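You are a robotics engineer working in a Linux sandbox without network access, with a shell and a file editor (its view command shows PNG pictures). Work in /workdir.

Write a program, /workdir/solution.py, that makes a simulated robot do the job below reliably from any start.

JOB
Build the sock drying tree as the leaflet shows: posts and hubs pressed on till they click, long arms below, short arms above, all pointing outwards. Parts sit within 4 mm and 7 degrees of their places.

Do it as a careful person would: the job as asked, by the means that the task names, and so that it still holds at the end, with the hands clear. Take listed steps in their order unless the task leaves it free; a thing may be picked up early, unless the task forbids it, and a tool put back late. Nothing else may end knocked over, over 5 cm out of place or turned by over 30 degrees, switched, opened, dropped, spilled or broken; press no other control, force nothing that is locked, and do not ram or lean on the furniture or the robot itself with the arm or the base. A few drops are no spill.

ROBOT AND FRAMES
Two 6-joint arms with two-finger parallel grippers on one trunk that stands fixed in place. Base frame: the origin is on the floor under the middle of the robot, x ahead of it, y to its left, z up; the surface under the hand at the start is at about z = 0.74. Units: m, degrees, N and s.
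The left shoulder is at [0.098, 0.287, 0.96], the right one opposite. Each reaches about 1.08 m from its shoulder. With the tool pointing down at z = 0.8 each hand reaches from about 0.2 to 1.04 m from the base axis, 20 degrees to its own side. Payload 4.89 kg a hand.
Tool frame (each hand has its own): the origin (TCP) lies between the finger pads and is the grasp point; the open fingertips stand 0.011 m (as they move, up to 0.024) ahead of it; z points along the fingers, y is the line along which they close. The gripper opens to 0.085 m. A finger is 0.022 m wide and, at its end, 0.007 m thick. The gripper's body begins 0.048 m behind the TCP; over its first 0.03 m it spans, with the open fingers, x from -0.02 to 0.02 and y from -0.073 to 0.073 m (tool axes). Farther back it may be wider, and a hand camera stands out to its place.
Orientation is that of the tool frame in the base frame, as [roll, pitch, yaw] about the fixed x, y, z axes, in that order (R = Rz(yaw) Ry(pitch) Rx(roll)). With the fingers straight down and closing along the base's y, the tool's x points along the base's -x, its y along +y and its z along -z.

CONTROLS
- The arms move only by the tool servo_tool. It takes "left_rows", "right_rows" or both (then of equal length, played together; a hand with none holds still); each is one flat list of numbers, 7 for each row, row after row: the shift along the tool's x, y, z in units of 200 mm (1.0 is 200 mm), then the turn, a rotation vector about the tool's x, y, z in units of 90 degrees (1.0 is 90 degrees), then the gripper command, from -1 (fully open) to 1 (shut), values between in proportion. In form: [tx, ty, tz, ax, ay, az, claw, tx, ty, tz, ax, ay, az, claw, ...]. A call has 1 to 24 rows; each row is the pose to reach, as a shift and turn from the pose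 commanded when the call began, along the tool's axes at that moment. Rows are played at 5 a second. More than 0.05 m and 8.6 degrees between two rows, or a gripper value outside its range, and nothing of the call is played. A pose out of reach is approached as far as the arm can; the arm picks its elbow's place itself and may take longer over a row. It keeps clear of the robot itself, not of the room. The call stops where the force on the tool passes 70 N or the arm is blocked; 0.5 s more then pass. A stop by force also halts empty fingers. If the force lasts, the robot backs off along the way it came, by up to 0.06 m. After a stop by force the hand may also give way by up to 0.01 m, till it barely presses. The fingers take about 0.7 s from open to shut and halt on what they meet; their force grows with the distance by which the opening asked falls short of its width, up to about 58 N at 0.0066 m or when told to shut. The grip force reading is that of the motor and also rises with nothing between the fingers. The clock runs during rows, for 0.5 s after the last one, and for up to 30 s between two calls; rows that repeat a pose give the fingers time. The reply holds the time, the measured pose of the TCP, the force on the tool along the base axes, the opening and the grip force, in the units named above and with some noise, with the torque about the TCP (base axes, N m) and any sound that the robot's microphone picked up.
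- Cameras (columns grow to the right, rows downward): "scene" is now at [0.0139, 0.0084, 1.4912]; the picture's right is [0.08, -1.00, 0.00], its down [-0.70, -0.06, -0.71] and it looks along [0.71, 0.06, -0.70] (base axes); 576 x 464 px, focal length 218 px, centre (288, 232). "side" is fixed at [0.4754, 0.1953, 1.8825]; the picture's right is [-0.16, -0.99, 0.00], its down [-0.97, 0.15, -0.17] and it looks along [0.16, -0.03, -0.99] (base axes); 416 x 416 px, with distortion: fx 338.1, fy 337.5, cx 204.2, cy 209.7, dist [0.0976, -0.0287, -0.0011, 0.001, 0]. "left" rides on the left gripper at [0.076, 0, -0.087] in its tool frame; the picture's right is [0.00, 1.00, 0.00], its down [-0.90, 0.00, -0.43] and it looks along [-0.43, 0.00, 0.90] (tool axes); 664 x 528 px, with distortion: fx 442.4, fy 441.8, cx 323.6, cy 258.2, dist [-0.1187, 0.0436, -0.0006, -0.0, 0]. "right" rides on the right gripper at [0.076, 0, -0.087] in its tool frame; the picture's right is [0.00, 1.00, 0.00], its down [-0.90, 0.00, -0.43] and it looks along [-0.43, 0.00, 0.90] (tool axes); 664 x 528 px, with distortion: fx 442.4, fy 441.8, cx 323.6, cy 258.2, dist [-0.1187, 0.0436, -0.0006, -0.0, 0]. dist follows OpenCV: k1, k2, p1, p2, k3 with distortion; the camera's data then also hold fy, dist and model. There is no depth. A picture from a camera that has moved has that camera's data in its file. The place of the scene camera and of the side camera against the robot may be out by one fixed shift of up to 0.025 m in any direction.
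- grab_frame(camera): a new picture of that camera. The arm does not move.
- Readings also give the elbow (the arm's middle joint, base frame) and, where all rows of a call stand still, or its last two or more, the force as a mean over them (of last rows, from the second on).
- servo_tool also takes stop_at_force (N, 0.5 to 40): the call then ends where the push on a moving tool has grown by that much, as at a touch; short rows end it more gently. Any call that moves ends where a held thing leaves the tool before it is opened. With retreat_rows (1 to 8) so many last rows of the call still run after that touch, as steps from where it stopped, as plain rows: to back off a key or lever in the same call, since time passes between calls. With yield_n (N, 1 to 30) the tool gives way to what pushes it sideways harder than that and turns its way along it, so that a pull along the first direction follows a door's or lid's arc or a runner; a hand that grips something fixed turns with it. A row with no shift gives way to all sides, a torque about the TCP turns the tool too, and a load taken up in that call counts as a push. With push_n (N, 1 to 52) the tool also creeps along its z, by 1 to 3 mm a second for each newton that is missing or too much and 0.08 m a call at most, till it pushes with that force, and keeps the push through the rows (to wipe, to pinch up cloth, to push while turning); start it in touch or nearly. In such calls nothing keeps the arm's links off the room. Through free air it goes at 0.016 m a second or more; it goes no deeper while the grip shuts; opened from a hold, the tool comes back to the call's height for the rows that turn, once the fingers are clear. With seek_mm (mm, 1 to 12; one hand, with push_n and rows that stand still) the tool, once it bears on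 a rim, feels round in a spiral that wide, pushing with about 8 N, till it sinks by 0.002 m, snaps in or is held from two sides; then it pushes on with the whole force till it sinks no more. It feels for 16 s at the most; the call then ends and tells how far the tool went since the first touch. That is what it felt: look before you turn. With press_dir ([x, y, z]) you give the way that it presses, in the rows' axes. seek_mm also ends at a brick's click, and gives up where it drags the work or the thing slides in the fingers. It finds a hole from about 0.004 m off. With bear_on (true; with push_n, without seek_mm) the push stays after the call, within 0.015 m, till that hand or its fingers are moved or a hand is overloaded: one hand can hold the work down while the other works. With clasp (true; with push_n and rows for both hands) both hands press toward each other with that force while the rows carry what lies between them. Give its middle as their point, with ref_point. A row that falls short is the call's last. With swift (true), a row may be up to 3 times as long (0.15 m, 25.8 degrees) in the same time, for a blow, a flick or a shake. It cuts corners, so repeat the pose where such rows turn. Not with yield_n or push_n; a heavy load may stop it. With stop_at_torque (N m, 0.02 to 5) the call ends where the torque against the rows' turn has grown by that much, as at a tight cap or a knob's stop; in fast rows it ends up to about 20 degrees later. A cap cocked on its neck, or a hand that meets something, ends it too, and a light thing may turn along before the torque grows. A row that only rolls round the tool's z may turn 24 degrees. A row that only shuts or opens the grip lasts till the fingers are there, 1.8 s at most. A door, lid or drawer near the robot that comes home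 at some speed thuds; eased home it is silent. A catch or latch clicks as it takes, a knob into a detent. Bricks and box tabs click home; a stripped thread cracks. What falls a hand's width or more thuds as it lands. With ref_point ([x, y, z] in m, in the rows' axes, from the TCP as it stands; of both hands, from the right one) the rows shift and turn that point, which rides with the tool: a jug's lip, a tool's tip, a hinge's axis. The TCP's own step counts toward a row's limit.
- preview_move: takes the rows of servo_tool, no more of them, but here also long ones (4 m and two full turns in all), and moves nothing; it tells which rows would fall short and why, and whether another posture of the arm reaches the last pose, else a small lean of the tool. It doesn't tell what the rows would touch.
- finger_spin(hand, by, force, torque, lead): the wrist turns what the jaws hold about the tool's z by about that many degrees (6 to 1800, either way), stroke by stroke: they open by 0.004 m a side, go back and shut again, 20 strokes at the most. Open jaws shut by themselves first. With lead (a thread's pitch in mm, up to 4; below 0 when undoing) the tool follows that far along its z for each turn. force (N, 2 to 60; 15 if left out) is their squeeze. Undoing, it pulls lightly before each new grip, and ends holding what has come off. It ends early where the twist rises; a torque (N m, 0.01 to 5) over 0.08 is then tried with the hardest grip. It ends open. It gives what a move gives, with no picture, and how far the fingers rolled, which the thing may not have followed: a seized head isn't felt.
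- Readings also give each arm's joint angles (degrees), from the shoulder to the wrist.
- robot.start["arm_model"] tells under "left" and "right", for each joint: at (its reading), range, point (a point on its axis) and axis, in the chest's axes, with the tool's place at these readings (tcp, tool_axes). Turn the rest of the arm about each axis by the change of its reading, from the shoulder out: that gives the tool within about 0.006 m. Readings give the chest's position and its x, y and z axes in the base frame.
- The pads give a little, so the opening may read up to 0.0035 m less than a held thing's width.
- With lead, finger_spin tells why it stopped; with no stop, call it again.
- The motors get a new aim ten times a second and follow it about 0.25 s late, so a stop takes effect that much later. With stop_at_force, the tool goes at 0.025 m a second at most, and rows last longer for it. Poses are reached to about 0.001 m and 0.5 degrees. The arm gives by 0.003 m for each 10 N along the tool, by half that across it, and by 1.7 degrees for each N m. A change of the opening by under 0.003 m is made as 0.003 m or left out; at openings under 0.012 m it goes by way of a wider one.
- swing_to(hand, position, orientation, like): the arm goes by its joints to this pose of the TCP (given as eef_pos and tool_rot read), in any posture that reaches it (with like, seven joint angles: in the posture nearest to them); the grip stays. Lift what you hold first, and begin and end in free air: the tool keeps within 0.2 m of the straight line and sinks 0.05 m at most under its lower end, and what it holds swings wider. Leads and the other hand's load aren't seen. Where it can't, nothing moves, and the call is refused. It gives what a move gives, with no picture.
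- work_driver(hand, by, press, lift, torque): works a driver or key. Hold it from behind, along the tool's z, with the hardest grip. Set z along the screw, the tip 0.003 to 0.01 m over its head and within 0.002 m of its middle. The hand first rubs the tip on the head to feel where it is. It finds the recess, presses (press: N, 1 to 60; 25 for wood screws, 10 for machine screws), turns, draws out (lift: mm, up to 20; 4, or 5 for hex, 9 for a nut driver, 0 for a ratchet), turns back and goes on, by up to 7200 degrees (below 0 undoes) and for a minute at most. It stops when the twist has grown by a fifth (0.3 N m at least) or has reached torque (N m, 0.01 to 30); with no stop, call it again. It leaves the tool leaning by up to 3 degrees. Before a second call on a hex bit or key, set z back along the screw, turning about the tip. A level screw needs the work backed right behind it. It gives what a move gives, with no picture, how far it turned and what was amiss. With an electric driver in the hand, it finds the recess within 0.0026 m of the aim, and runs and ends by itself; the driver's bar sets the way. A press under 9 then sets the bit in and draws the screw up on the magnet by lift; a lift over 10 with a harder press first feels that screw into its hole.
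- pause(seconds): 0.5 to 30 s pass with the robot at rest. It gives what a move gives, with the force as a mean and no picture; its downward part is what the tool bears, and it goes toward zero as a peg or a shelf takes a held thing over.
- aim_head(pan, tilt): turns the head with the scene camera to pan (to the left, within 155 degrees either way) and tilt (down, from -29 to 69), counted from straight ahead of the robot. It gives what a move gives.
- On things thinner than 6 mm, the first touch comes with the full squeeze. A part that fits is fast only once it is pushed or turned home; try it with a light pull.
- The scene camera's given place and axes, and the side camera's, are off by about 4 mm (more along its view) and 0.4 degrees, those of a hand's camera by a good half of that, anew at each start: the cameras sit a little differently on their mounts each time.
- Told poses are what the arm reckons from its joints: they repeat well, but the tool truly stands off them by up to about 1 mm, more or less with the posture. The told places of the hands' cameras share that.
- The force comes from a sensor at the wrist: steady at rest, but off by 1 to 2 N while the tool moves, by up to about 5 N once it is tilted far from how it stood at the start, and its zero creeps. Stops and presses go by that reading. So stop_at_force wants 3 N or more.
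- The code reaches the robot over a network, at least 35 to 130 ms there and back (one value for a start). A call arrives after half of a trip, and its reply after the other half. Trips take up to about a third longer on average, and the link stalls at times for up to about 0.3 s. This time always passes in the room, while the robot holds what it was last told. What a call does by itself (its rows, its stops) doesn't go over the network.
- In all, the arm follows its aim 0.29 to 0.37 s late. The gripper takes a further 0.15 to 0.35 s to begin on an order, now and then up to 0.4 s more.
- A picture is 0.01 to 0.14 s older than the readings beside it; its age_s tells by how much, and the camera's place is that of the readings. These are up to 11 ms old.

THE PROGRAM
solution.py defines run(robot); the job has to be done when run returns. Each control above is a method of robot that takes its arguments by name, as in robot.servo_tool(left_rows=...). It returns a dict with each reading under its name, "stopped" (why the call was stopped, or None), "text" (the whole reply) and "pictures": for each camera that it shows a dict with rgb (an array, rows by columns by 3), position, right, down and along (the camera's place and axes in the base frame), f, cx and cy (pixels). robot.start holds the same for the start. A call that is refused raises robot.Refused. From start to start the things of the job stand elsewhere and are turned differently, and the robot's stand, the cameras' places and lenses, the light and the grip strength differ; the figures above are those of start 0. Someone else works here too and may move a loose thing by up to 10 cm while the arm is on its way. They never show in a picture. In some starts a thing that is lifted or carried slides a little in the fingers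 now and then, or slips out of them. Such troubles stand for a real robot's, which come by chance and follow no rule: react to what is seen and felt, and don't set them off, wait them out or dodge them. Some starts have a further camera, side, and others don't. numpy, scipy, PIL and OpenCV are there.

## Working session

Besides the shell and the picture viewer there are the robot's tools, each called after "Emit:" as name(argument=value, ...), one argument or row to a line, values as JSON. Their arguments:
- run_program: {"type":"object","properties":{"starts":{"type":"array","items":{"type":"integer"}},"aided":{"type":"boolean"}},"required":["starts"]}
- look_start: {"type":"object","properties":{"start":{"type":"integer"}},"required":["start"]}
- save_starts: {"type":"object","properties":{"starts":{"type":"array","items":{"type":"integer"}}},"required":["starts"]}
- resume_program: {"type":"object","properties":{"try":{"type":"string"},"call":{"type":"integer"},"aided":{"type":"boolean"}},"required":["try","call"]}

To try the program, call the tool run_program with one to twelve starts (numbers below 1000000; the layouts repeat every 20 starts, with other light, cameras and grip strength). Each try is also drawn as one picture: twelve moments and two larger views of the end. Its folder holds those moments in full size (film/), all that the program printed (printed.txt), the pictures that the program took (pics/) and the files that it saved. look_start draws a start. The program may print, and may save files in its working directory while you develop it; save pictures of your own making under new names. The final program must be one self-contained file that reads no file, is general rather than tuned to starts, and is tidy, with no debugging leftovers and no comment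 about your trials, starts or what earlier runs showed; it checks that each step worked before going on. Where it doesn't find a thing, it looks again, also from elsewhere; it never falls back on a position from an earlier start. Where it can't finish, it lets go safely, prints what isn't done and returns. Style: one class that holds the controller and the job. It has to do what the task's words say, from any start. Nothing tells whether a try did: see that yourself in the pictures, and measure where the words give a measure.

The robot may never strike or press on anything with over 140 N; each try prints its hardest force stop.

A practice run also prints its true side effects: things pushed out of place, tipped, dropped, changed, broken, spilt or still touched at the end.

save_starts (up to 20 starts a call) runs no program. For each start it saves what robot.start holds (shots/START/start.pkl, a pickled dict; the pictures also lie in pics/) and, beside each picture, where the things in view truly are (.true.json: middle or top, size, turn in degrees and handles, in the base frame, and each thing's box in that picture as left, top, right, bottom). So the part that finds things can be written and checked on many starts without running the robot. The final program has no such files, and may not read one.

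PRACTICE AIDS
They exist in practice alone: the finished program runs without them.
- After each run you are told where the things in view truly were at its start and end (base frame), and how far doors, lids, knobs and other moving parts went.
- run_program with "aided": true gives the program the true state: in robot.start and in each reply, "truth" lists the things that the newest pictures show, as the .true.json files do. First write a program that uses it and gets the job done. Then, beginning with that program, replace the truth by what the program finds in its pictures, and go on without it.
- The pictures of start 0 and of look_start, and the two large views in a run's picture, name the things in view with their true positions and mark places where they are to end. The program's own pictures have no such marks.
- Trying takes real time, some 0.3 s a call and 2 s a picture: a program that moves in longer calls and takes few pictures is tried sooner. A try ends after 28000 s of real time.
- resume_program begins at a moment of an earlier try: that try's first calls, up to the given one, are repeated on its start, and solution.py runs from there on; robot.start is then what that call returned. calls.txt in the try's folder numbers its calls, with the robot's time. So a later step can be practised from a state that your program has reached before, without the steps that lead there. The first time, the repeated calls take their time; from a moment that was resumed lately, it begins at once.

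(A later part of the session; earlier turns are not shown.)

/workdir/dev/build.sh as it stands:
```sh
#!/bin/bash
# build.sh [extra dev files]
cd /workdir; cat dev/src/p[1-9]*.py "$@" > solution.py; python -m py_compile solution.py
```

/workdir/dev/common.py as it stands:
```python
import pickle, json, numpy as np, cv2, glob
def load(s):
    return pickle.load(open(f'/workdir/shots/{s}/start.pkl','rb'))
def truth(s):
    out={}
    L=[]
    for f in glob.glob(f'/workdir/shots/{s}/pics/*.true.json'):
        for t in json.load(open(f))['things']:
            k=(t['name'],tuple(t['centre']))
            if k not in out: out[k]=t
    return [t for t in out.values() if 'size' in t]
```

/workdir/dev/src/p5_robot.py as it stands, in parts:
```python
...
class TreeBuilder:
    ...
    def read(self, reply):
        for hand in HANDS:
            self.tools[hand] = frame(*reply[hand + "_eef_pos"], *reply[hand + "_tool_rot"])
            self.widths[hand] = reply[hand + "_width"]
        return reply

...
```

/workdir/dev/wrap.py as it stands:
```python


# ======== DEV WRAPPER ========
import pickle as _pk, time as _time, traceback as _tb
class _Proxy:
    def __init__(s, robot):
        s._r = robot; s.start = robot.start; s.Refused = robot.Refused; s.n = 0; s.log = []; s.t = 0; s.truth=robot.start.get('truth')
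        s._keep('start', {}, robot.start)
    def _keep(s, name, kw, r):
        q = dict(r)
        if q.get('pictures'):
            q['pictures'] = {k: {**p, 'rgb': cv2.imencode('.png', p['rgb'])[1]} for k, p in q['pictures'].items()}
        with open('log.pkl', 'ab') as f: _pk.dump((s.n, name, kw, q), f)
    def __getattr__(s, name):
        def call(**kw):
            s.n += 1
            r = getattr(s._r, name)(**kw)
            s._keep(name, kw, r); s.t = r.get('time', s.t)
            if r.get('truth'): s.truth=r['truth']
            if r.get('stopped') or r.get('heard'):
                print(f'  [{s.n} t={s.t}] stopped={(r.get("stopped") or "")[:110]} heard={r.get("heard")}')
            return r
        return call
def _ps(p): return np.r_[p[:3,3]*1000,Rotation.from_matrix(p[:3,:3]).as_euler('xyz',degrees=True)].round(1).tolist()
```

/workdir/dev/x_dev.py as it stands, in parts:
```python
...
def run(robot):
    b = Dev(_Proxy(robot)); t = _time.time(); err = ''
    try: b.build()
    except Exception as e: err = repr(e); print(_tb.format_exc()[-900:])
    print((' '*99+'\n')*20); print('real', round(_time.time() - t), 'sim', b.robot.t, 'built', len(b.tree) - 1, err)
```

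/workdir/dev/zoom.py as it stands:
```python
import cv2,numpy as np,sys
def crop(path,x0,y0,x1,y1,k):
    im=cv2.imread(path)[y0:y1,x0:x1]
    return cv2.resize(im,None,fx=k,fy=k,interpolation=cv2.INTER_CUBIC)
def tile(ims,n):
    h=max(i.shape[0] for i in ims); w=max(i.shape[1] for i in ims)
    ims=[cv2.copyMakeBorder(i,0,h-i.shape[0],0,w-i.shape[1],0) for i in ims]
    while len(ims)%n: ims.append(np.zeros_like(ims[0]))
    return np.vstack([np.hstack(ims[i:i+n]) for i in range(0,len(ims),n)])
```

```bash
cd /workdir; cat dev/src/p5_robot.py
```

```text
# ---------------------------------------------------------------------------------------------
# The controller and the job
# ---------------------------------------------------------------------------------------------

class TreeBuilder:
    """Moves the robot and builds the tree.  A step that goes wrong raises RuntimeError."""

    def __init__(self, robot):
        self.robot = robot
        self.tools, self.widths = {}, {}
        self.read(robot.start)
        self.openings = {hand: min(width, FULL_OPENING) for hand, width in self.widths.items()}
        self.mounts = {hand: inverse(self.tools[hand]) @ told_pose(robot.start["pictures"][hand]) for hand in HANDS}
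        self.seats = {}                        # hand: how its camera sits off the told pose
        self.table_colours = {}                # hand: the table's colour as its camera shows it
        self.table_seen = np.zeros(MAP_SIZE, bool)
        self.table_edge = np.zeros(MAP_SIZE)   # how far each map cell lies inside the free table top
        self.free_space = free_space(self.table_seen)
        self.poses = {}                        # name: pose, of each thing that rests at a known place
        self.last_seen = {}                    # name: place, of each thing that has gone astray
        self.loads = {}                        # hand: the name of what it holds, and its pose in the tool frame
        self.tree = {"foot": np.eye(4)}        # name: pose in the foot's frame, of the parts built in
        self.rack = {"holder": np.eye(4), **IN_HOLDER}

    # ----- Moving -----

    def read(self, reply):
        for hand in HANDS:
            self.tools[hand] = frame(*reply[hand + "_eef_pos"], *reply[hand + "_tool_rot"])
            self.widths[hand] = reply[hand + "_width"]
        return reply

    def play(self, hand, poses, **options):
        """One servo call through the tool poses."""
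        back, claw = inverse(self.tools[hand]), 1 - 2 * self.openings[hand] / FULL_OPENING
        rows = []
        for pose in poses:
            step = back @ pose
            rows += [*step[:3, 3] / 0.2, *Rotation.from_matrix(step[:3, :3]).as_rotvec() / (np.pi / 2), claw]
        return self.read(self.robot.servo_tool(**{hand + "_rows": [float(value) for value in rows]}, **options))

    def follow(self, hand, courses):
        """Moves from course to course, easing into and out of each stretch."""
        calls = [[]]
        for start, end in zip(courses, courses[1:]):
            corners = np.linspace(start, end, 2 + int(row_count(start, end) / 14))
            for first, last in zip(corners, corners[1:]):
                share = np.linspace(0, 1, 1 + int(np.ceil(1.5 * row_count(first, last))))[1:, None]
                if len(calls[-1]) + len(share) > 22:
                    calls.append([])
                calls[-1] += list(first + (last - first) * (3 - 2 * share) * share ** 2)
        calls[-1] += [courses[-1]] * 2
        for rows in calls:
            tools = tools_on(np.array(rows))
            for _ in range(3):
                reply = self.play(hand, tools)
                if reply["stopped"]:
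                    raise RuntimeError(f"the {hand} hand {reply['stopped']}")
                error = distance(self.tools[hand], tools[-1])
                tools = tools[-1:].repeat(2, axis=0)
                if not 0.003 < error < 0.04:
                    break
            if error > 0.003:
                raise RuntimeError(f"the {hand} hand fell short of its aim")

    def move(self, hand, goal):
        """Moves in a straight line."""
        self.follow(hand, [course_of(hand, self.tools[hand]), course_of(hand, goal)])

    def feel(self, hand, goal, force, step=0.005):
        """Moves slowly in a straight line, and tells whether a touch ended the move."""
        start, end = course_of(hand, self.tools[hand]), course_of(hand, goal)
        count = int(np.clip(np.ceil(distance(self.tools[hand], goal) / step), 1, 24))
        reply = self.play(hand, tools_on(np.linspace(start, end, count + 1)[1:]), stop_at_force=force)
        return bool(reply["stopped"])

    def set_fingers(self, hand, opening):
        self.openings[hand] = opening
        self.play(hand, [self.tools[hand]] * 2)

    def bodies(self, *left_out):
        return [body for name, pose in self.poses.items() if name not in left_out
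                for body in placed(SHAPES[kind_of(name)], pose)]

    def room(self, hand, tools, opening, bodies, load=None):
        """For each tool pose: the room to the joints' limits, to the things around and to the table."""
        balls = hand_balls(opening)
        if load:
            balls = np.vstack([balls, carried(part_balls(kind_of(load.name)), load.grip[None])[0]])
        arm, slack = arm_posture(hand, tools)
        balls = np.concatenate([carried(balls, tools), arm], axis=1)
        around = np.minimum(gaps(balls, bodies), map_value(self.free_space, balls) - balls[..., 3])
        return np.stack([slack, around.min(1), (balls[..., 2] - balls[..., 3]).min(1) - TABLE], axis=1)

    def route(self, hand, goal):
        """The shortest of a family of routes that keeps its distance from everything, or None."""
        start, end = course_of(hand, self.tools[hand]), course_of(hand, goal)
        bodies, load = self.bodies(), self.loads.get(hand)
        opening = self.widths[hand] if load else max(self.widths[hand], self.openings[hand])
        at_ends = self.room(hand, tools_on(np.array([start, end])), opening, bodies, load)

        def raised(course, height, pull):
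            return np.array([*course[:2] + pull * unit(ARM_BASES[hand][:2] - course[:2]), height, *course[3:]])

        def is_free(courses):
            path = np.vstack([np.linspace(a, b, 2 + int(4 * row_count(a, b))) for a, b in zip(courses, courses[1:])])
            wanted = np.array([0, 0.02, 0.06])
            for course, room in zip((start, end), at_ends):
                away = np.linalg.norm((path - course) * [1, 1, 0, 0.1, 0.1, 0.1], axis=1, keepdims=True)
                wanted = np.minimum(wanted, room - 0.002 + 0.15 * away)
            return all((self.room(hand, tools_on(path[k::4]), opening, bodies, load) >= wanted[k::4]).all()
                       for k in range(min(4, len(path))))

        routes = [[start, end]]
        for height, pull_out, pull_in in product(max(start[2], end[2]) + 0.035 * np.arange(9), *[(0, 0.08, 0.2)] * 2):
            first, last = raised(start, height, pull_out), raised(end, height, pull_in)
            routes += [[start, first, last, end], [start, first, np.append(first[:3], last[3:]), last, end],
                       [start, first, np.append(last[:3], first[3:]), last, end]]
        routes.sort(key=lambda courses: sum(row_count(a, b) for a, b in zip(courses, courses[1:])))
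        return next(filter(is_free, routes), None)

    def travel(self, hand, goal):
        courses = self.route(hand, goal)
        if courses is None:
            raise RuntimeError(f"the {hand} hand has no free route")
        self.follow(hand, courses)

    def park(self, hand):
        home = frame(0.42, 0.5 * SIDES[hand], 1.12) @ DOWN
        if distance(self.tools[hand], home) > 0.02:
            self.travel(hand, home)

    # ----- Seeing -----

    def look(self, hand):
        picture = self.robot.grab_frame(camera=hand)["pictures"][hand]
        self.tools[hand] = told_pose(picture) @ inverse(self.mounts[hand])
        view = pinhole_view(picture, told_pose(picture) @ self.seats.get(hand, np.eye(4)))
        view = without(view, placed(gripper_shape(min(self.widths[hand], FULL_OPENING)), self.tools[hand]))
        colour = table_colour(view)
        if colour is not None:
            self.table_colours[hand] = colour
        view.paints = paint_maps(view.rgb, self.table_colours.get(hand, np.array([120, 140, 120])))
        return view

    def survey_views(self):
        """Pictures of the whole table from above everything on it."""
        views = []
        for hand in HANDS:
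            self.park(other_than(hand))
            self.openings[hand] = FULL_OPENING
            for y, lean in ((0.14, 15), (0.14, -14), (0.44, -14), (0.44, 15)):
                self.travel(hand, frame(0.58, y * SIDES[hand], 1.13, pitch=-lean) @ DOWN)
                views.append(self.look(hand))
        return views

    def map_table(self, views=()):
        """Adds the table top in the views to the map, and what lies under the known things."""
        for view in views:
            is_table = cv2.blur(view.paints["table"] * view.usable, (7, 7))
            self.table_seen |= sample(is_table, project(view, map_points())) > 0.6
        points = np.dstack([map_points() + [0, 0, 0.012], np.zeros(MAP_SIZE)])
        table = ndimage.binary_opening(self.table_seen) | (gaps(points, self.bodies()) < 0.02)
        table = closed(table, 0.02)
        labels, _ = ndimage.label(table)
        if not table.any():
            raise RuntimeError("the table is not in sight")
        table = labels == np.bincount(labels[table]).argmax()
        self.table_edge = ndimage.distance_transform_edt(table) * MAP_CELL
        self.free_space = free_space(table)

    def group(self, name):
        """The things that are joined to this one, with their poses in a common frame."""
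        return self.tree if name in self.tree else self.rack if name in self.rack else {name: np.eye(4)}

    def note(self, name, pose):
        """Notes the pose of the frame of the thing's group."""
        self.poses.update({member: pose @ place for member, place in self.group(name).items()})

    def identify(self, views, names, may_lie=False):
        """Searches the views for these things, which are all of one kind, and notes those that it finds."""
        shape = joined(self.group(names[0]))
        others = self.bodies(*names, *self.group(names[0]))
        area = closed(self.table_edge > 0, 0.1)
        results = [result for view in views
                   for result in detect(view, shape, postures(shape, may_lie), others, area)]
        taken = []
        for result in sorted(results, key=lambda result: -result.merit - result.in_sight):
            middle = apply(result.pose, [*shape[0].middle, ])
            if len(taken) < len(names) and gaps(np.append(middle, 0)[None], sum(taken, others))[0] > 0.01:
                self.note(names[len(taken)], result.pose)
                taken.append(placed(shape, result.pose))
        return len(taken)

    def viewpoints(self, hand, point, reach, rolls=range(-150, 151, 30)):
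        """Free tool poses from which the camera sees the point from that far, the nearest first."""
        sight_line = self.mounts[hand][:3, 3] + reach * np.array([-0.26, 0, 0.966])
        x, y, _ = point - ARM_BASES[hand]
        heading = frame(yaw=np.degrees(np.arctan2(y, x)))
        tools = np.array([frame(*point) @ heading @ frame(pitch=-lean) @ frame(yaw=roll) @ DOWN @ frame(*-sight_line)
                          for lean, roll in product((0, 15, 30), rolls)])
        room = self.room(hand, tools, FULL_OPENING, self.bodies(), self.loads.get(hand))
        here = course_of(hand, self.tools[hand])
        return sorted(tools[(room > [0.005, 0.025, 0.06]).all(axis=1)],
                      key=lambda tool: row_count(here, course_of(hand, tool)) + 200 * (1 + tool[2, 2]))

    def look_at(self, point, reach, hands=HANDS, rolls=range(-150, 151, 30)):
        """A picture of the point by the first of the hands that can get one, or None."""
        for hand in hands:
            for tool in self.viewpoints(hand, point, reach, rolls)[:4]:
                self.park(other_than(hand))
                courses = self.route(hand, tool)
                if courses:
                    self.follow(hand, courses)
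                    return self.look(hand)
        return None

    def nearest_hands(self, point):
        return sorted(HANDS, key=lambda hand: np.linalg.norm(point - ARM_BASES[hand]))

    def sight(self, views, name, focus=None):
        """Brings the pose of the thing and its group up to date; tells whether it is where it was.

        focus names the members that the fit goes by.
        """
        members = self.group(name)
        chosen = {member: members[member] for member in focus or members}
        guess, others = self.poses[name] @ inverse(members[name]), self.bodies(*chosen)
        spread = (6, 6, 0.2, 0.05, 0.05, 5)
        guess = frame(*guess[:2, 3], TABLE, yaw=yaw_of(guess))
        turns = (0, 30, -30) if list(members) == ["foot"] and not self.seats else (0,)
        result = max((examine(views, joined(chosen), guess @ frame(yaw=turn), spread, others,
                              reaches=(20, 10, 5, 3, 2)) for turn in turns), key=lambda result: result.merit)
        self.dbg = ("sight", name, result)
        if result.is_good:
            self.note(name, result.pose)
        return result.is_good

    def locate(self, views, name, focus=None):
        """As sight, but a thing that is not in its place is marked as lost."""
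        if not self.sight(views, name, focus):
            self.last_seen[name] = self.poses[name][:3, 3]
            for member in self.group(name):
                self.poses.pop(member, None)
            self.identify(views[-1:], [name])
            raise RuntimeError(f"the {kind_of(name)} is not where it was")

    def weigh_up(self, hand, view):
        """Finds how the load lies between the fingers; gives the view without it."""
        load = self.loads[hand]
        shape, tool = SHAPES[kind_of(load.name)], self.tools[hand]
        others = self.bodies() + placed(gripper_shape(self.widths[hand] + 0.001), tool)
        whole = Record(**{**vars(view), "usable": view.framed})

        def refined(grip, reaches):
            return examine([whole], shape, tool @ grip, (2, 0.5, 1, 0.3, 1.5, 0.3), others,
                           reaches=reaches, pivot=inverse(grip))

        result = refined(load.grip, (12, 6, 3, 2))
        if not result.is_good:
            grips = [frame(x * MM, 0, z * MM, pitch=pitch) @ load.grip
                     for x, z, pitch in product(range(-12, 13, 6), range(-6, 19, 6), range(-40, 41, 8))]
            grips.sort(key=lambda grip: -agreement(whole, placed(shape, tool @ grip), others)[0])
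            result = max((refined(grip, (20, 10, 5, 3, 2)) for grip in grips[:8]), key=lambda result: result.merit)
        self.dbg = ("load", load.name, result)
        if not result.is_good:
            raise RuntimeError(f"the {kind_of(load.name)} is not seen between the fingers")
        load.grip = inverse(tool) @ result.pose
        return without(view, placed(shape, result.pose))

    def calibrate(self, hand):
        """Finds how the camera sits on the hand, from pictures of the tree's foot taken all round."""
        point = apply(self.poses["foot"], [0, 0, 0.04])
        views = []
        for reach, rolls in ((0.2, (-120, -90)), (0.2, (0, -30, 30)), (0.2, (120, 90)), (0.32, (90, 60, 30, 0))):
            view = self.look_at(point, reach, [hand], rolls)
            views += [view] if view else []
        if len(views) >= 3:
            self.locate(views[:1], "foot")
            result = examine(views, joined(self.tree), self.poses["foot"], (5, 5, 0.1, 0.01, 0.01, 5),
                             self.bodies(*self.tree), reaches=(16, 10, 5, 3, 2, 2), mount_spread=(2, 2, 2, 0.3, 0.3, 0.3))
            self.dbg = ("calibrate", "foot", result)
            if not result.is_good:
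                raise RuntimeError(f"the {hand} camera's pictures of the foot do not agree")
            self.note("foot", result.pose)
        self.seats[hand] = result.seat if len(views) >= 3 else np.eye(4)
```

```bash
cd /workdir; cat dev/src/p6_plan.py dev/src/p7_steps.py; cat dev/rl.py
```

```text
    # ----- Planning -----

    def handling(self, kind, poses, bodies, rises, to_build):
        """The cost, by pose of the part, hand and grasp, of holding it there and at these heights above."""
        ways = GRASPS[kind]
        chosen = ways.builds if to_build else np.ones_like(ways.builds)
        tools = np.repeat((np.asarray(poses)[:, None] @ ways.tools[chosen])[:, :, None], len(rises), axis=2)
        tools[..., 2, 3] += rises
        costs = np.full((len(poses), len(HANDS), len(chosen)), NO_WAY)
        for number, hand in enumerate(HANDS):
            room = self.room(hand, tools.reshape(-1, 4, 4), ways.opening, bodies) * [1, 1, 3]
            room = room.min(axis=1).reshape(tools.shape[:3]).min(axis=2)
            costs[:, number, chosen] = np.where(room > 0.002, ways.costs[chosen] + 2 * ramp(-room, -0.015, 0) ** 2, NO_WAY)
        return costs

    def fetching(self, kind, pose, bodies, to_build=False):
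        """The cost, by hand and grasp, of picking a part up from that pose or of putting it down there."""
        costs = self.handling(kind, [pose], bodies, (0, CLOSE / 2, LIFT), to_build)[0]
        column = carried(part_balls(kind), np.array([shifted(pose, z=z) for z in np.arange(LIFT, 0.25, 0.03)]))
        return costs + NO_WAY * (gaps(column, bodies).min() < 0.012)

    def seating(self, kind, site, bodies):
        """The cost, by seat, hand and grasp, of building a part of that kind into a tree at the site."""
        return self.handling(kind, site @ seats(kind), bodies, (0, STEPS[kind].depth + 0.02), True)

    def outlook(self, kind, site, *left_out):
        """The bodies in the way when parts of that kind are built into a tree at the site."""
        kinds = list(STEPS)[:list(STEPS).index(kind) + (STEPS[kind].count > 1)]
        tree = tree_with(kinds)
        gone = [name for name in self.poses if kind_of(name) in ("foot", *kinds) and kind_of(name) != kind]
        return self.bodies(*gone, *self.tree, *left_out), placed(joined(tree), site)

    def assignment(self, kind, site):
        """Pairs the loose parts of a kind with free seats; gives the steps, the cheapest first.

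        A step without a hand is one whose part has to be moved to another spot beforehand.
        """
        names = [name for name in names_of(kind) if name not in self.tree]
        free = [number for number, seat in enumerate(seats(kind))
                if not any(np.allclose(seat, taken) for taken in self.tree.values())]
        loose, tree = self.outlook(kind, site, *names_of(kind))
        at_seats = self.seating(kind, site, loose + placed(joined(tree_with(steps_before(kind))), site))[free]
        if STEPS[kind].count > 1 and gaps(carried(part_balls(kind), site @ seats(kind)),
                                          loose, 0.02).min() < 0.015:
            at_seats += NO_WAY
        steps = []
        for name in names:
            loose, tree = self.outlook(kind, site, name)
            costs = self.fetching(kind, self.poses[name], loose + tree, True) + at_seats
            if name not in self.rack and self.is_underfoot(name, self.poses[name], site):
                costs += NO_WAY
            for number, cost, at_seat in zip(free, costs, at_seats):
                hand, grasp = np.unravel_index(cost.argmin(), cost.shape)
                is_direct = cost.min() < NO_WAY
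                steps.append(Record(name=name, seat=seats(kind)[number], grasp=grasp,
                                    hand=HANDS[hand] if is_direct else None,
                                    cost=cost.min() if is_direct else at_seat.min() + MOVING_COST * (1 + 4 * (name in self.rack))))
        table = np.array([step.cost for step in steps]).reshape(len(names), len(free))
        return sorted((steps[row * len(free) + column] for row, column in zip(*linear_sum_assignment(table))),
                      key=lambda step: step.cost)

    def is_underfoot(self, name, pose, site):
        """Whether a part at that pose is in the way of a foot that has yet to be moved to the site."""
        balls = carried(part_balls(kind_of(name)), pose[None])
        return distance(site, self.poses["foot"]) > 0.005 and gaps(balls, placed(SHAPES["foot"], site)).min() < 0.012

    def transfer(self, name, spots, bodies):
        """The cheapest way to carry a part to one of the spots, among these bodies."""
        kind = kind_of(name)
        costs = np.array([self.fetching(kind, spot, bodies) for spot in spots]) + self.fetching(kind, self.poses[name], bodies)
        spot, hand, grasp = np.unravel_index(costs.argmin(), costs.shape)
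        return Record(cost=costs.min(), spot=spots[spot], hand=HANDS[hand], grasp=grasp)

    def choose_site(self):
        """Where the foot should stand, so that the tree is built with the fewest and the roomiest moves."""
        foot = self.poses["foot"]
        loose = [name for name in self.poses if name not in self.rack and name not in self.tree]
        sites = [(0.0, foot)]
        for x, y in product(np.arange(0.44, 0.8, 0.025), np.arange(-0.25, 0.26, 0.025)):
            site = frame(x, y, TABLE)
            if map_value(self.table_edge, [[x, y]])[0] > 0.11 and not self.is_underfoot("holder", self.poses["holder"], site):
                least = MOVING_COST * (1 + sum(self.is_underfoot(name, self.poses[name], site) for name in loose))
                sites += [(least + distance(site, foot), site @ frame(yaw=yaw)) for yaw in range(0, 90, 15)]
        best_cost, best_site = NO_WAY, None
        for least, site in sorted(sites, key=lambda item: item[0]):
            if least > best_cost - 0.5:
                break
            cost = 0.0 if site is foot else MOVING_COST + distance(site, foot)
            for kind in reversed(STEPS):
                if cost < best_cost:
                    cost += sum(step.cost for step in self.assignment(kind, site))
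            if cost < best_cost and site is not foot:
                staying = self.bodies("foot", *(name for name in loose if self.is_underfoot(name, self.poses[name], site)))
                cost += self.transfer("foot", site @ np.array(QUARTERS), staying).cost
            if cost < best_cost:
                best_cost, best_site = cost, site
        if best_site is None:
            raise RuntimeError("there is no place where the hands could build the tree")
        self.dbg = best_cost
        return best_site

    def choose_spot(self, name, site):
        """A way to carry the part to a free spot from which it can be built into a tree at the site."""
        kind, pose = kind_of(name), self.poses[name]
        loose, tree = self.outlook(kind, site, name)
        at_seats, now = self.seating(kind, site, loose + placed(joined(tree_with(steps_before(kind))), site)), self.bodies(name)
        needed = at_seats.min(axis=(1, 2)) < NO_WAY
        spots = [frame(x, y, TABLE, yaw=yaw) for x, y, yaw
                 in product(np.arange(0.42, 0.86, 0.04), np.arange(-0.52, 0.53, 0.04), range(0, 360, 45))]
        best = Record(cost=NO_WAY)
        for spot in sorted(spots, key=lambda spot: distance(spot, pose) + angle(spot, pose) / 900):
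            effort = distance(spot, pose) + angle(spot, pose) / 900
            if effort > best.cost - 0.1:
                break
            balls = carried(part_balls(kind), spot[None])
            if map_value(self.table_edge, balls).min() < 0.04 or gaps(balls, now + tree[:1]).min() < 0.03:
                continue
            later = (self.fetching(kind, spot, loose + tree, True) + at_seats).min(axis=(1, 2))[needed]
            if later.min() < NO_WAY:
                way = self.transfer(name, [spot], now)
                way.cost += effort + np.minimum(later, 2).mean() - at_seats.min(axis=(1, 2))[needed].mean()
                best = min(best, way, key=lambda way: way.cost)
        if best.cost >= NO_WAY:
            raise RuntimeError(f"no hand can move the {kind} to a better spot")
        return best

    # ----- Handling -----

    def is_holding(self, hand):
        return abs(self.widths[hand] - GRASPS[kind_of(self.loads[hand].name)].width) < 0.004

    def pick(self, hand, name, grasp):
        """Looks at the part twice on the way down, takes it and lifts it."""
        ways = GRASPS[kind_of(name)]
        hold = ways.tools[grasp]
        self.park(other_than(hand))
        self.openings[hand] = ways.opening
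        planned = self.poses[name]
        for height in (HOVER, CLOSE):
            above = shifted(self.poses[name] @ hold, z=height)
            if arm_posture(hand, above[None])[1][0] < 0:
                above = shifted(above, z=LIFT - height)
            self.travel(hand, above)
            self.locate([self.look(hand)], name)
            if distance(self.poses[name], planned) > 0.02 or angle(self.poses[name], planned) > 10:
                raise RuntimeError(f"the {kind_of(name)} has been moved")
        target = self.poses[name] @ hold
        self.move(hand, shifted(target, z=CLOSE - 0.005))
        if self.feel(hand, target, 7):
            raise RuntimeError(f"the fingers met something on the way to the {kind_of(name)}")
        self.move(hand, target)
        self.set_fingers(hand, 0)
        if abs(self.widths[hand] - ways.width) > 0.004:
            raise RuntimeError(f"the fingers did not close on the {kind_of(name)}")
        self.loads[hand] = Record(name=name, grip=inverse(hold))
        self.rack.pop(name, None)
        del self.poses[name]
        self.move(hand, shifted(self.tools[hand], z=LIFT))
        if not self.is_holding(hand):
            raise RuntimeError(f"the {kind_of(name)} slipped out of the fingers")

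    def release(self, hand):
        """Opens the fingers where the load rests, and draws them clear."""
        load = self.loads.pop(hand)
        self.poses[load.name] = self.tools[hand] @ load.grip
        self.set_fingers(hand, GRASPS[kind_of(load.name)].opening)
        self.move(hand, shifted(self.tools[hand], z=CLOSE))

    def put_down(self, hand, spot):
        load = self.loads[hand]
        self.travel(hand, shifted(spot @ inverse(load.grip), z=LIFT))
        self.weigh_up(hand, self.look(hand))
        self.move(hand, shifted(spot @ inverse(load.grip), z=0.006))
        if not self.feel(hand, shifted(spot @ inverse(load.grip), z=-0.004), 4, 0.001):
            raise RuntimeError(f"the {kind_of(load.name)} did not touch the table")
        self.release(hand)
        self.poses[load.name] = spot
        self.locate([self.look(hand)], load.name)

    def carry(self, name, way):
        self.pick(way.hand, name, way.grasp)
        self.put_down(way.hand, way.spot)

    def line_up(self, hand, seat):
        """Brings the load to just above its seat, by pictures that show both."""
        load = self.loads[hand]
        step = STEPS[kind_of(load.name)]
        trunk = [name for name in self.tree if "arm" not in name][-2:]

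        def aim(height):
            return shifted(self.poses["foot"] @ seat @ inverse(load.grip), z=step.depth + height)

        aside = aim(0.018) @ frame(x=-0.04 * (step.count == 1))
        self.travel(hand, aside if arm_posture(hand, aside[None])[1][0] > 0 else aim(0.018))
        views = []
        for _ in range(5):
            views = views[:1] + [self.weigh_up(hand, self.look(hand))]
            self.locate(views[::-1], "foot", trunk)
            is_there = len(views) > 1 and distance(self.tools[hand], aim(0.007)) < 0.0012
            self.move(hand, aim(0.004 if is_there else 0.007))
            if is_there:
                return aim(-step.depth)
        raise RuntimeError(f"the {kind_of(load.name)} does not settle over its seat")

    def push(self, hand, force, **options):
        """Pushes straight down; tells whether something clicked."""
        down = [float(value) for value in -self.tools[hand][2, :3]]
        reply = self.play(hand, [self.tools[hand]] * 7, push_n=force, press_dir=down, **options)
        return "snap" in (reply.get("heard") or "")

    def insert(self, hand, seat):
        """Lowers the load into its seat, presses it home and lets go."""
        name = self.loads[hand].name
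        step = STEPS[kind_of(name)]
        home = self.line_up(hand, seat)

        def left_over():
            return self.tools[hand][2, 3] - home[2, 3]

        self.feel(hand, shifted(home, z=-0.002), 4, 0.002)
        self.dbg = ("touch", name, left_over())
        clicked = self.push(hand, 8)
        self.dbg = ("push", name, left_over())
        if left_over() > step.depth / 2:
            clicked = self.push(hand, 8, seek_mm=3)
            self.dbg = ("seek", name, left_over())
        if left_over() > step.depth / 2:
            raise RuntimeError(f"the {kind_of(name)} did not enter its seat")
        for force in (20, 35, 50, 52) if step.count == 1 else ():
            if not clicked:
                clicked = self.push(hand, force)
                self.dbg = (f"press {force}", name, left_over())
        if left_over() > 0.003:
            raise RuntimeError(f"the {kind_of(name)} did not go home")
        self.release(hand)
        self.tree[name] = seat
        self.note("foot", self.poses["foot"])

    # ----- The job -----

    def take_stock(self):
        views = self.survey_views()
        self.map_table(views)
        for kind in ("foot", "holder", "middle hub", "knob hub", "long arm", "short arm"):
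            self.identify(views, names_of(kind))
        self.map_table()

    def prepare_site(self):
        point = self.poses["foot"][:3, 3]
        self.locate([self.look_at(point, 0.25, self.nearest_hands(point))], "foot")
        site = self.choose_site()
        print("site", _ps(site), self.dbg)
        for kind in STEPS:
            for step in self.assignment(kind, site):
                if not step.hand:
                    self.carry(step.name, self.choose_spot(step.name, site))
        if site is not self.poses["foot"]:
            self.carry("foot", self.transfer("foot", site @ np.array(QUARTERS), self.bodies("foot")))

    def add_part(self, kind):
        site = self.poses["foot"]
        step = self.assignment(kind, site)[0]
        if not step.hand:
            self.carry(step.name, self.choose_spot(step.name, site))
            return
        if step.hand not in self.seats:
            self.calibrate(step.hand)
        self.pick(step.hand, step.name, step.grasp)
        self.insert(step.hand, step.seat)

    def build(self):
        self.take_stock()
        self.prepare_site()
        for kind in STEPS:
            while any(name not in self.tree for name in names_of(kind)):
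                self.add_part(kind)
        for hand in HANDS:
            self.park(hand)
# replay helpers
import sys,pickle,time,glob,json; sys.path.insert(0,'/workdir/dev')
import os; os.environ['OMP_NUM_THREADS']=os.environ['OPENBLAS_NUM_THREADS']='1'
_src=''.join(open(f).read() for f in sorted(glob.glob('/workdir/dev/src/p[1-9]*.py'))); open('/workdir/view/all.py','w').write(_src); exec(compile(_src,'/workdir/view/all.py','exec'))
from zoom import tile
from common import load,truth
np.set_printoptions(precision=4,suppress=True,linewidth=200)
def readlog(d):
    out=[]
    with open(glob.glob(f'/workdir/runs/{d}*')[0]+'/log.pkl','rb') as f:
        while True:
            try: n,name,kw,r=pickle.load(f)
            except EOFError: break
            out.append(Record(n=n,name=name,kw=kw,r=r))
    return out
def dec(r):
    r=dict(r)
    if r.get('pictures'): r['pictures']={k:{**p,'rgb':cv2.imdecode(p['rgb'],1)} for k,p in r['pictures'].items()}
    return r
class Fake:
    def __init__(s,log): s.log=log; s.start=dec(log[0].r)
    def grab_frame(s,camera): return dec(s.cur.r)
def builder(log): return TreeBuilder(Fake(log))
def view_at(b,n):
    log=b.robot.log
    for e in log[:n]:
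        if 'left_eef_pos' in e.r: b.read(e.r)
    b.robot.cur=log[n]; return b.look(log[n].kw['camera'])
def frames(log): return [e.n for e in log if e.name=='grab_frame']
def bgr(v): return np.clip(v.rgb[:,:,::-1]*(0.6+0.4*v.usable[...,None])*1.15,0,255).astype(np.uint8)
def over(v,shape,others=(),k=3,crop=True):
    e=visible_edges(v,shape,list(others)); im=cv2.resize(bgr(v),None,fx=k,fy=k,interpolation=cv2.INTER_CUBIC)
    if not len(e.place): return im
    m=match_edges(v,e,2); uv=project(v,e.place)
    for u,o,w in zip(uv,m.offset,m.weight): cv2.circle(im,tuple(np.round((u+.5)*k-.5).astype(int)),1,(0,255,0) if abs(o)<1 and w>.2 else (255,0,255),-1)
    lo=np.clip((uv.min(0)-12)*k,0,None).astype(int); hi=((uv.max(0)+12)*k).astype(int)
    return im[lo[1]:hi[1],lo[0]:hi[0]] if crop else im
def fitto(im,w,h):
    k=min(w/im.shape[1],h/im.shape[0]); return cv2.resize(im,None,fx=k,fy=k,interpolation=cv2.INTER_AREA)
def ps(p): return np.r_[p[:3,3]*1000,Rotation.from_matrix(p[:3,:3]).as_euler('xyz',degrees=True)].round(2)
def pm(v):
    col=dict(teal=(255,255,0),orange=(0,128,255),wood=(0,0,160),white=(255,255,255),black=(255,0,255),table=(0,80,0))
    return (sum(v.paints[k][...,None]*np.array(c) for k,c in col.items())*(0.4+0.6*v.usable[...,None])).clip(0,255).astype(np.uint8)
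NAME={'round foot':'foot','post holder':'holder'}
def true_pose(t):
    k=NAME.get(t['name'],t['name']); c=t['centre']; yaw=t.get('yaw',0)
    if k in('knob hub','thin post'): yaw+=45
    p=frame(c[0],c[1],c[2]-t['size'][2]/2,yaw=yaw)
    if k=='long arm': p=p@frame(-0.08275)
    if k=='short arm': p=p@frame(-0.05775)
    return k,p
```

```bash
cd /workdir; python - <<'E'
s=open('dev/wrap.py').read()
s=s.replace("class _Proxy:","""def _log(*a):
    with open('dev.txt','a') as f: print(*a, file=f)
class _Proxy:""")
s=s.replace("""print(f'  [{s.n} t={s.t}] stopped""","""_log(f'  [{s.n} t={s.t}] stopped""")
open('dev/wrap.py','w').write(s)
s=open('dev/x_dev.py').read()
s=s.replace("print(f'","_log(f'").replace("print(_tb.format_exc()[-900:])","_log(_tb.format_exc()[-1500:])").replace("print((' '*99+'\\n')*20); ","")
open('dev/x_dev.py','w').write(s)
s=open('dev/src/p7_steps.py').read()
s=s.replace('print("site", _ps','_log("site", _ps')
open('dev/src/p7_steps.py','w').write(s)
E
cat dev/x_dev.py; dev/build.sh dev/wrap.py dev/x_dev.py; cat dev/layouts.txt | head -50
```

```text
class Dev(TreeBuilder):
    def __setattr__(s, k, v):
        object.__setattr__(s, k, v)
        if k == 'dbg' and isinstance(v, tuple):
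            what, name, r = v
            if isinstance(r, Record):
                p = r.pose
                if what == 'load':
                    h = next(h for h in s.loads if s.loads[h].name == name); p = inverse(s.tools[h]) @ r.pose @ inverse(s.loads[h].grip)
                _log(f'  [{s.robot.n}] {what} {name} {_ps(p)} sc {r.score:.2f} f {r.found:.2f} v {r.in_sight:.2f}', _ps(r.seat) if what == 'calibrate' else '')
            else:
                _log(f'  [{s.robot.n}] {what} {name} {r*1000:.1f}')
    def pick(s, hand, name, grasp):
        _log(f'[{s.robot.n} t={s.robot.t}] pick', hand, name, grasp); return super().pick(hand, name, grasp)
def run(robot):
    b = Dev(_Proxy(robot)); t = _time.time(); err = ''
    try: b.build()
    except Exception as e: err = repr(e); _log(_tb.format_exc()[-1500:])
    print('real', round(_time.time() - t), 'sim', b.robot.t, 'built', len(b.tree) - 1, err)
START 0 ['scene', 'right', 'left', 'side'] [0.659, 0.4511, 0.9921] [-179.9, -0.1, 180.0] [0.6224, -0.1449, 1.0751] [-180.0, 0.0, 180.0] [4.8, 44.6] [-0.0, -0.0001, 0.9599]
    knob hub [0.879, -0.3, 0.766] [0.083, 0.083, 0.052] -56.0 0 [0.74, 0.792] []
    long arm [0.707, 0.323, 0.757] [0.175, 0.02, 0.034] -2.0 0 [0.74, 0.774] []
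    long arm [0.594, 0.128, 0.757] [0.175, 0.02, 0.034] -69.0 0 [0.74, 0.774] []
    long arm [0.61, 0.479, 0.757] [0.175, 0.02, 0.034] 84.0 0 [0.74, 0.774] []
    long arm [0.818, 0.51, 0.757] [0.175, 0.02, 0.034] -44.0 0 [0.74, 0.774] []
    middle hub [0.895, -0.005, 0.763] [0.059, 0.059, 0.046] -176.0 0 [0.74, 0.786] []
    post holder [0.906, 0.268, 0.752] [0.12, 0.05, 0.024] -122.0 0 [0.74, 0.764] []
    round foot [0.752, 0.089, 0.761] [0.172, 0.168, 0.042] 3.0 0 [0.74, 0.782] []
    short arm [0.726, -0.175, 0.757] [0.124, 0.02, 0.034] -81.0 0 [0.74, 0.774] []
    short arm [0.89, -0.141, 0.757] [0.124, 0.02, 0.034] -59.0 0 [0.74, 0.774] []
    short arm [0.634, -0.233, 0.757] [0.124, 0.02, 0.034] 109.0 0 [0.74, 0.774] []
    short arm [0.802, -0.418, 0.757] [0.124, 0.02, 0.034] -8.0 0 [0.74, 0.774] []
    thick post [0.923, 0.295, 0.79] [0.019, 0.019, 0.1] -122.0 0 [0.74, 0.84] []
    thin post [0.888, 0.241, 0.79] [0.021, 0.021, 0.1] -167.0 0 [0.74, 0.84] []
START 1 ['scene', 'right', 'left', 'side'] [0.552, 0.3823, 0.9947] [180.0, 0.0, 179.9] [0.6763, -0.1779, 1.0205] [-180.0, 0.0, 179.9] [5.7, 49.6] [-0.0, -0.0001, 0.9599]
    knob hub [0.887, -0.304, 0.766] [0.083, 0.083, 0.052] -89.0 0 [0.74, 0.792] []
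    leaflet [0.966, 0.04, 0.873] [0.42, 0.193, 0.265] -92.0 0 [0.74, 1.005] []
    long arm [0.564, 0.335, 0.757] [0.175, 0.02, 0.034] 0.0 0 [0.74, 0.774] []
    long arm [0.536, 0.277, 0.757] [0.175, 0.02, 0.034] 167.0 0 [0.74, 0.774] []
    long arm [0.599, 0.493, 0.757] [0.175, 0.02, 0.034] 8.0 0 [0.74, 0.774] []
    long arm [0.6, 0.376, 0.757] [0.175, 0.02, 0.034] -4.0 0 [0.74, 0.774] []
    middle hub [0.49, -0.077, 0.763] [0.059, 0.059, 0.046] 95.0 0 [0.74, 0.786] []
    post holder [0.809, 0.294, 0.752] [0.12, 0.05, 0.024] -102.0 0 [0.74, 0.764] []
    round foot [0.608, 0.14, 0.761] [0.172, 0.168, 0.042] -2.0 0 [0.74, 0.782] []
    short arm [0.661, -0.023, 0.757] [0.124, 0.02, 0.034] 44.0 0 [0.74, 0.774] []
    short arm [0.622, -0.33, 0.757] [0.124, 0.02, 0.034] -158.0 0 [0.74, 0.774] []
    short arm [0.501, -0.203, 0.757] [0.124, 0.02, 0.034] 134.0 0 [0.74, 0.774] []
    short arm [0.728, -0.198, 0.757] [0.124, 0.02, 0.034] -153.0 0 [0.74, 0.774] []
    thick post [0.816, 0.325, 0.79] [0.019, 0.019, 0.1] -102.0 0 [0.74, 0.84] []
    thin post [0.802, 0.262, 0.79] [0.021, 0.021, 0.1] -147.0 0 [0.74, 0.84] []
START 2 ['scene', 'right', 'left', 'side'] [0.677, 0.2908, 0.9955] [180.0, 0.0, -180.0] [0.5014, -0.2503, 1.082] [179.9, 0.0, 180.0] [0.1, 51.4] [-0.0, -0.0, 0.9599]
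    knob hub [0.711, -0.439, 0.766] [0.083, 0.083, 0.052] -139.0 0 [0.74, 0.792] []
    leaflet [0.961, -0.005, 0.873] [0.42, 0.193, 0.265] -90.0 0 [0.74, 1.005] []
    long arm [0.599, 0.454, 0.757] [0.175, 0.02, 0.034] 31.0 0 [0.74, 0.774] []
    long arm [0.757, 0.081, 0.757] [0.175, 0.02, 0.034] -19.0 0 [0.74, 0.774] []
    long arm [0.49, 0.263, 0.757] [0.175, 0.02, 0.034] -23.0 0 [0.74, 0.774] []
    long arm [0.546, 0.138, 0.757] [0.175, 0.02, 0.034] 28.0 0 [0.74, 0.774] []
    middle hub [0.561, -0.078, 0.763] [0.059, 0.059, 0.046] 1.0 0 [0.74, 0.786] []
    post holder [0.717, 0.232, 0.752] [0.12, 0.05, 0.024] -111.0 0 [0.74, 0.764] []
    round foot [0.726, -0.083, 0.761] [0.172, 0.168, 0.042] -104.0 0 [0.74, 0.782] []
    short arm [0.448, -0.352, 0.757] [0.124, 0.02, 0.034] 44.0 0 [0.74, 0.774] []
    short arm [0.472, -0.21, 0.757] [0.124, 0.02, 0.034] 123.0 0 [0.74, 0.774] []
    short arm [0.715, -0.272, 0.757] [0.124, 0.02, 0.034] 140.0 0 [0.74, 0.774] []
    short arm [0.481, -0.448, 0.757] [0.124, 0.02, 0.034] -172.0 0 [0.74, 0.774] []
    thick post [0.729, 0.262, 0.79] [0.019, 0.019, 0.1] -111.0 0 [0.74, 0.84] []
    thin post [0.706, 0.202, 0.79] [0.021, 0.021, 0.1] -156.0 0 [0.74, 0.84] []
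START 3 ['scene', 'right', 'left', 'side'] [0.675, 0.2885, 1.0013] [-180.0, 0.1, -180.0] [0.5308, -0.1794, 1.0901] [180.0, 0.0, 180.0] [4.8, 50.1] [-0.0, -0.0, 0.9601]
    knob hub [0.679, -0.359, 0.766] [0.083, 0.083, 0.052] -81.0 0 [0.74, 0.792] []
    leaflet [0.944, 0.05, 0.873] [0.42, 0.193, 0.265] -90.0 0 [0.74, 1.005] []
```

Emit:
run_program(
  starts=[1,2],
  aided=true,
)

```text
start 1: the program ran to its end; ended at 335 s after 163 calls; force stops 0; side effects: sa long0 is still touched; picture: runs/010_start1/film.png
truly, at the start (base frame, m): round foot middle [0.608, 0.14, 0.761], turned -2.0 degrees; long arm middle [0.564, 0.335, 0.757], turned 0.0 degrees; long arm middle [0.536, 0.277, 0.757], turned 167.0 degrees; long arm middle [0.599, 0.493, 0.757], turned 8.0 degrees; long arm middle [0.6, 0.376, 0.757], turned -4.0 degrees; short arm middle [0.661, -0.023, 0.757], turned 44.0 degrees; short arm middle [0.622, -0.33, 0.757], turned -158.0 degrees; short arm middle [0.501, -0.203, 0.757], turned 134.0 degrees; short arm middle [0.728, -0.198, 0.757], turned -153.0 degrees; thick post middle [0.816, 0.325, 0.79], turned -102.0 degrees; middle hub middle [0.49, -0.077, 0.763], turned 95.0 degrees; thin post middle [0.802, 0.262, 0.79], turned -147.0 degrees; knob hub middle [0.887, -0.304, 0.766], turned -89.0 degrees; post holder middle [0.809, 0.294, 0.752], turned -102.0 degrees; leaflet middle [0.966, 0.04, 0.873], turned -92.0 degrees
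truly, at the end (base frame, m): round foot middle [0.59, 0.175, 0.761], turned -30.0 degrees; long arm middle [0.538, 0.086, 0.874], turned -121.0 degrees; long arm middle [0.501, 0.228, 0.865], turned 149.0 degrees; long arm middle [0.68, 0.122, 0.865], turned -31.0 degrees; long arm middle [0.6, 0.376, 0.757], turned -4.0 degrees; short arm middle [0.661, -0.023, 0.757], turned 44.0 degrees; short arm middle [0.622, -0.33, 0.757], turned -158.0 degrees; short arm middle [0.501, -0.203, 0.757], turned 134.0 degrees; short arm middle [0.728, -0.198, 0.757], turned -153.0 degrees; thick post middle [0.59, 0.175, 0.812], turned 60.0 degrees; middle hub middle [0.591, 0.175, 0.867], turned 149.0 degrees; thin post middle [0.802, 0.262, 0.79], turned -147.0 degrees; knob hub middle [0.887, -0.304, 0.766], turned -89.0 degrees; post holder middle [0.809, 0.294, 0.752], turned -102.0 degrees; brown carton back bottom flap middle [0.46, -0.741, 0.865], turned to 0.1 degrees (shut 90.0, open 0.0); brown carton back wall middle [0.551, -0.741, 0.865], turned to 90.0 degrees (shut 90.0, open 0.0)
truly, parts that move: brown carton back bottom flap turns from 90 (shut) to 0 (open) degrees: 0.1 at the start, 0.1 to 0.1 on the way, 0.1 at the end; brown carton back wall turns from 90 (shut) to 0 (open) degrees: 90 at the start, 90 to 90 on the way, 90 at the end; brown carton back top flap turns from 90 (shut) to 0 (open) degrees: 0.2 at the start, 0.2 to 0.2 on the way, 0.2 at the end
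real 293 sim 335.0 built 4 RuntimeError('the long arm did not go home')

start 2: the program ran to its end; ended at 234 s after 111 calls; force stops 0; side effects: sa long0 is still touched; picture: runs/010_start2/film.png
truly, at the start (base frame, m): round foot middle [0.726, -0.083, 0.761], turned -104.0 degrees; long arm middle [0.599, 0.454, 0.757], turned 31.0 degrees; long arm middle [0.757, 0.081, 0.757], turned -19.0 degrees; long arm middle [0.49, 0.263, 0.757], turned -23.0 degrees; long arm middle [0.546, 0.138, 0.757], turned 28.0 degrees; short arm middle [0.448, -0.352, 0.757], turned 44.0 degrees; short arm middle [0.472, -0.21, 0.757], turned 123.0 degrees; short arm middle [0.715, -0.272, 0.757], turned 140.0 degrees; short arm middle [0.481, -0.448, 0.757], turned -172.0 degrees; thick post middle [0.729, 0.262, 0.79], turned -111.0 degrees; middle hub middle [0.561, -0.078, 0.763], turned 1.0 degrees; thin post middle [0.706, 0.202, 0.79], turned -156.0 degrees; knob hub middle [0.711, -0.439, 0.766], turned -139.0 degrees; post holder middle [0.717, 0.232, 0.752], turned -111.0 degrees; leaflet middle [0.961, -0.005, 0.873], turned -90.0 degrees
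truly, at the end (base frame, m): round foot middle [0.715, -0.077, 0.761], turned -60.0 degrees; long arm middle [0.805, -0.024, 0.869], turned 30.0 degrees; long arm middle [0.757, 0.081, 0.757], turned -19.0 degrees; long arm middle [0.49, 0.263, 0.757], turned -23.0 degrees; long arm middle [0.546, 0.138, 0.757], turned 28.0 degrees; short arm middle [0.448, -0.352, 0.757], turned 44.0 degrees; short arm middle [0.472, -0.21, 0.757], turned 123.0 degrees; short arm middle [0.715, -0.272, 0.757], turned 140.0 degrees; short arm middle [0.481, -0.448, 0.757], turned -172.0 degrees; thick post middle [0.715, -0.077, 0.812], turned 30.0 degrees; middle hub middle [0.715, -0.077, 0.867], turned -60.0 degrees; thin post middle [0.706, 0.202, 0.79], turned -156.0 degrees; knob hub middle [0.711, -0.439, 0.766], turned -139.0 degrees; leaflet middle [0.961, -0.005, 0.873], turned -90.0 degrees; post holder middle [0.717, 0.232, 0.752], turned -111.0 degrees; brown carton back bottom flap middle [0.41, -0.791, 0.865], turned to 0.1 degrees (shut 90.0, open 0.0)
truly, parts that move: brown carton back bottom flap turns from 90 (shut) to 0 (open) degrees: 0.1 at the start, 0.1 to 0.1 on the way, 0.1 at the end; brown carton back wall turns from 90 (shut) to 0 (open) degrees: 90 at the start, 90 to 90 on the way, 90 at the end; brown carton back top flap turns from 90 (shut) to 0 (open) degrees: 0.2 at the start, 0.2 to 0.2 on the way, 0.2 at the end
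real 219 sim 234.1 built 2 RuntimeError('the long arm did not go home')
```

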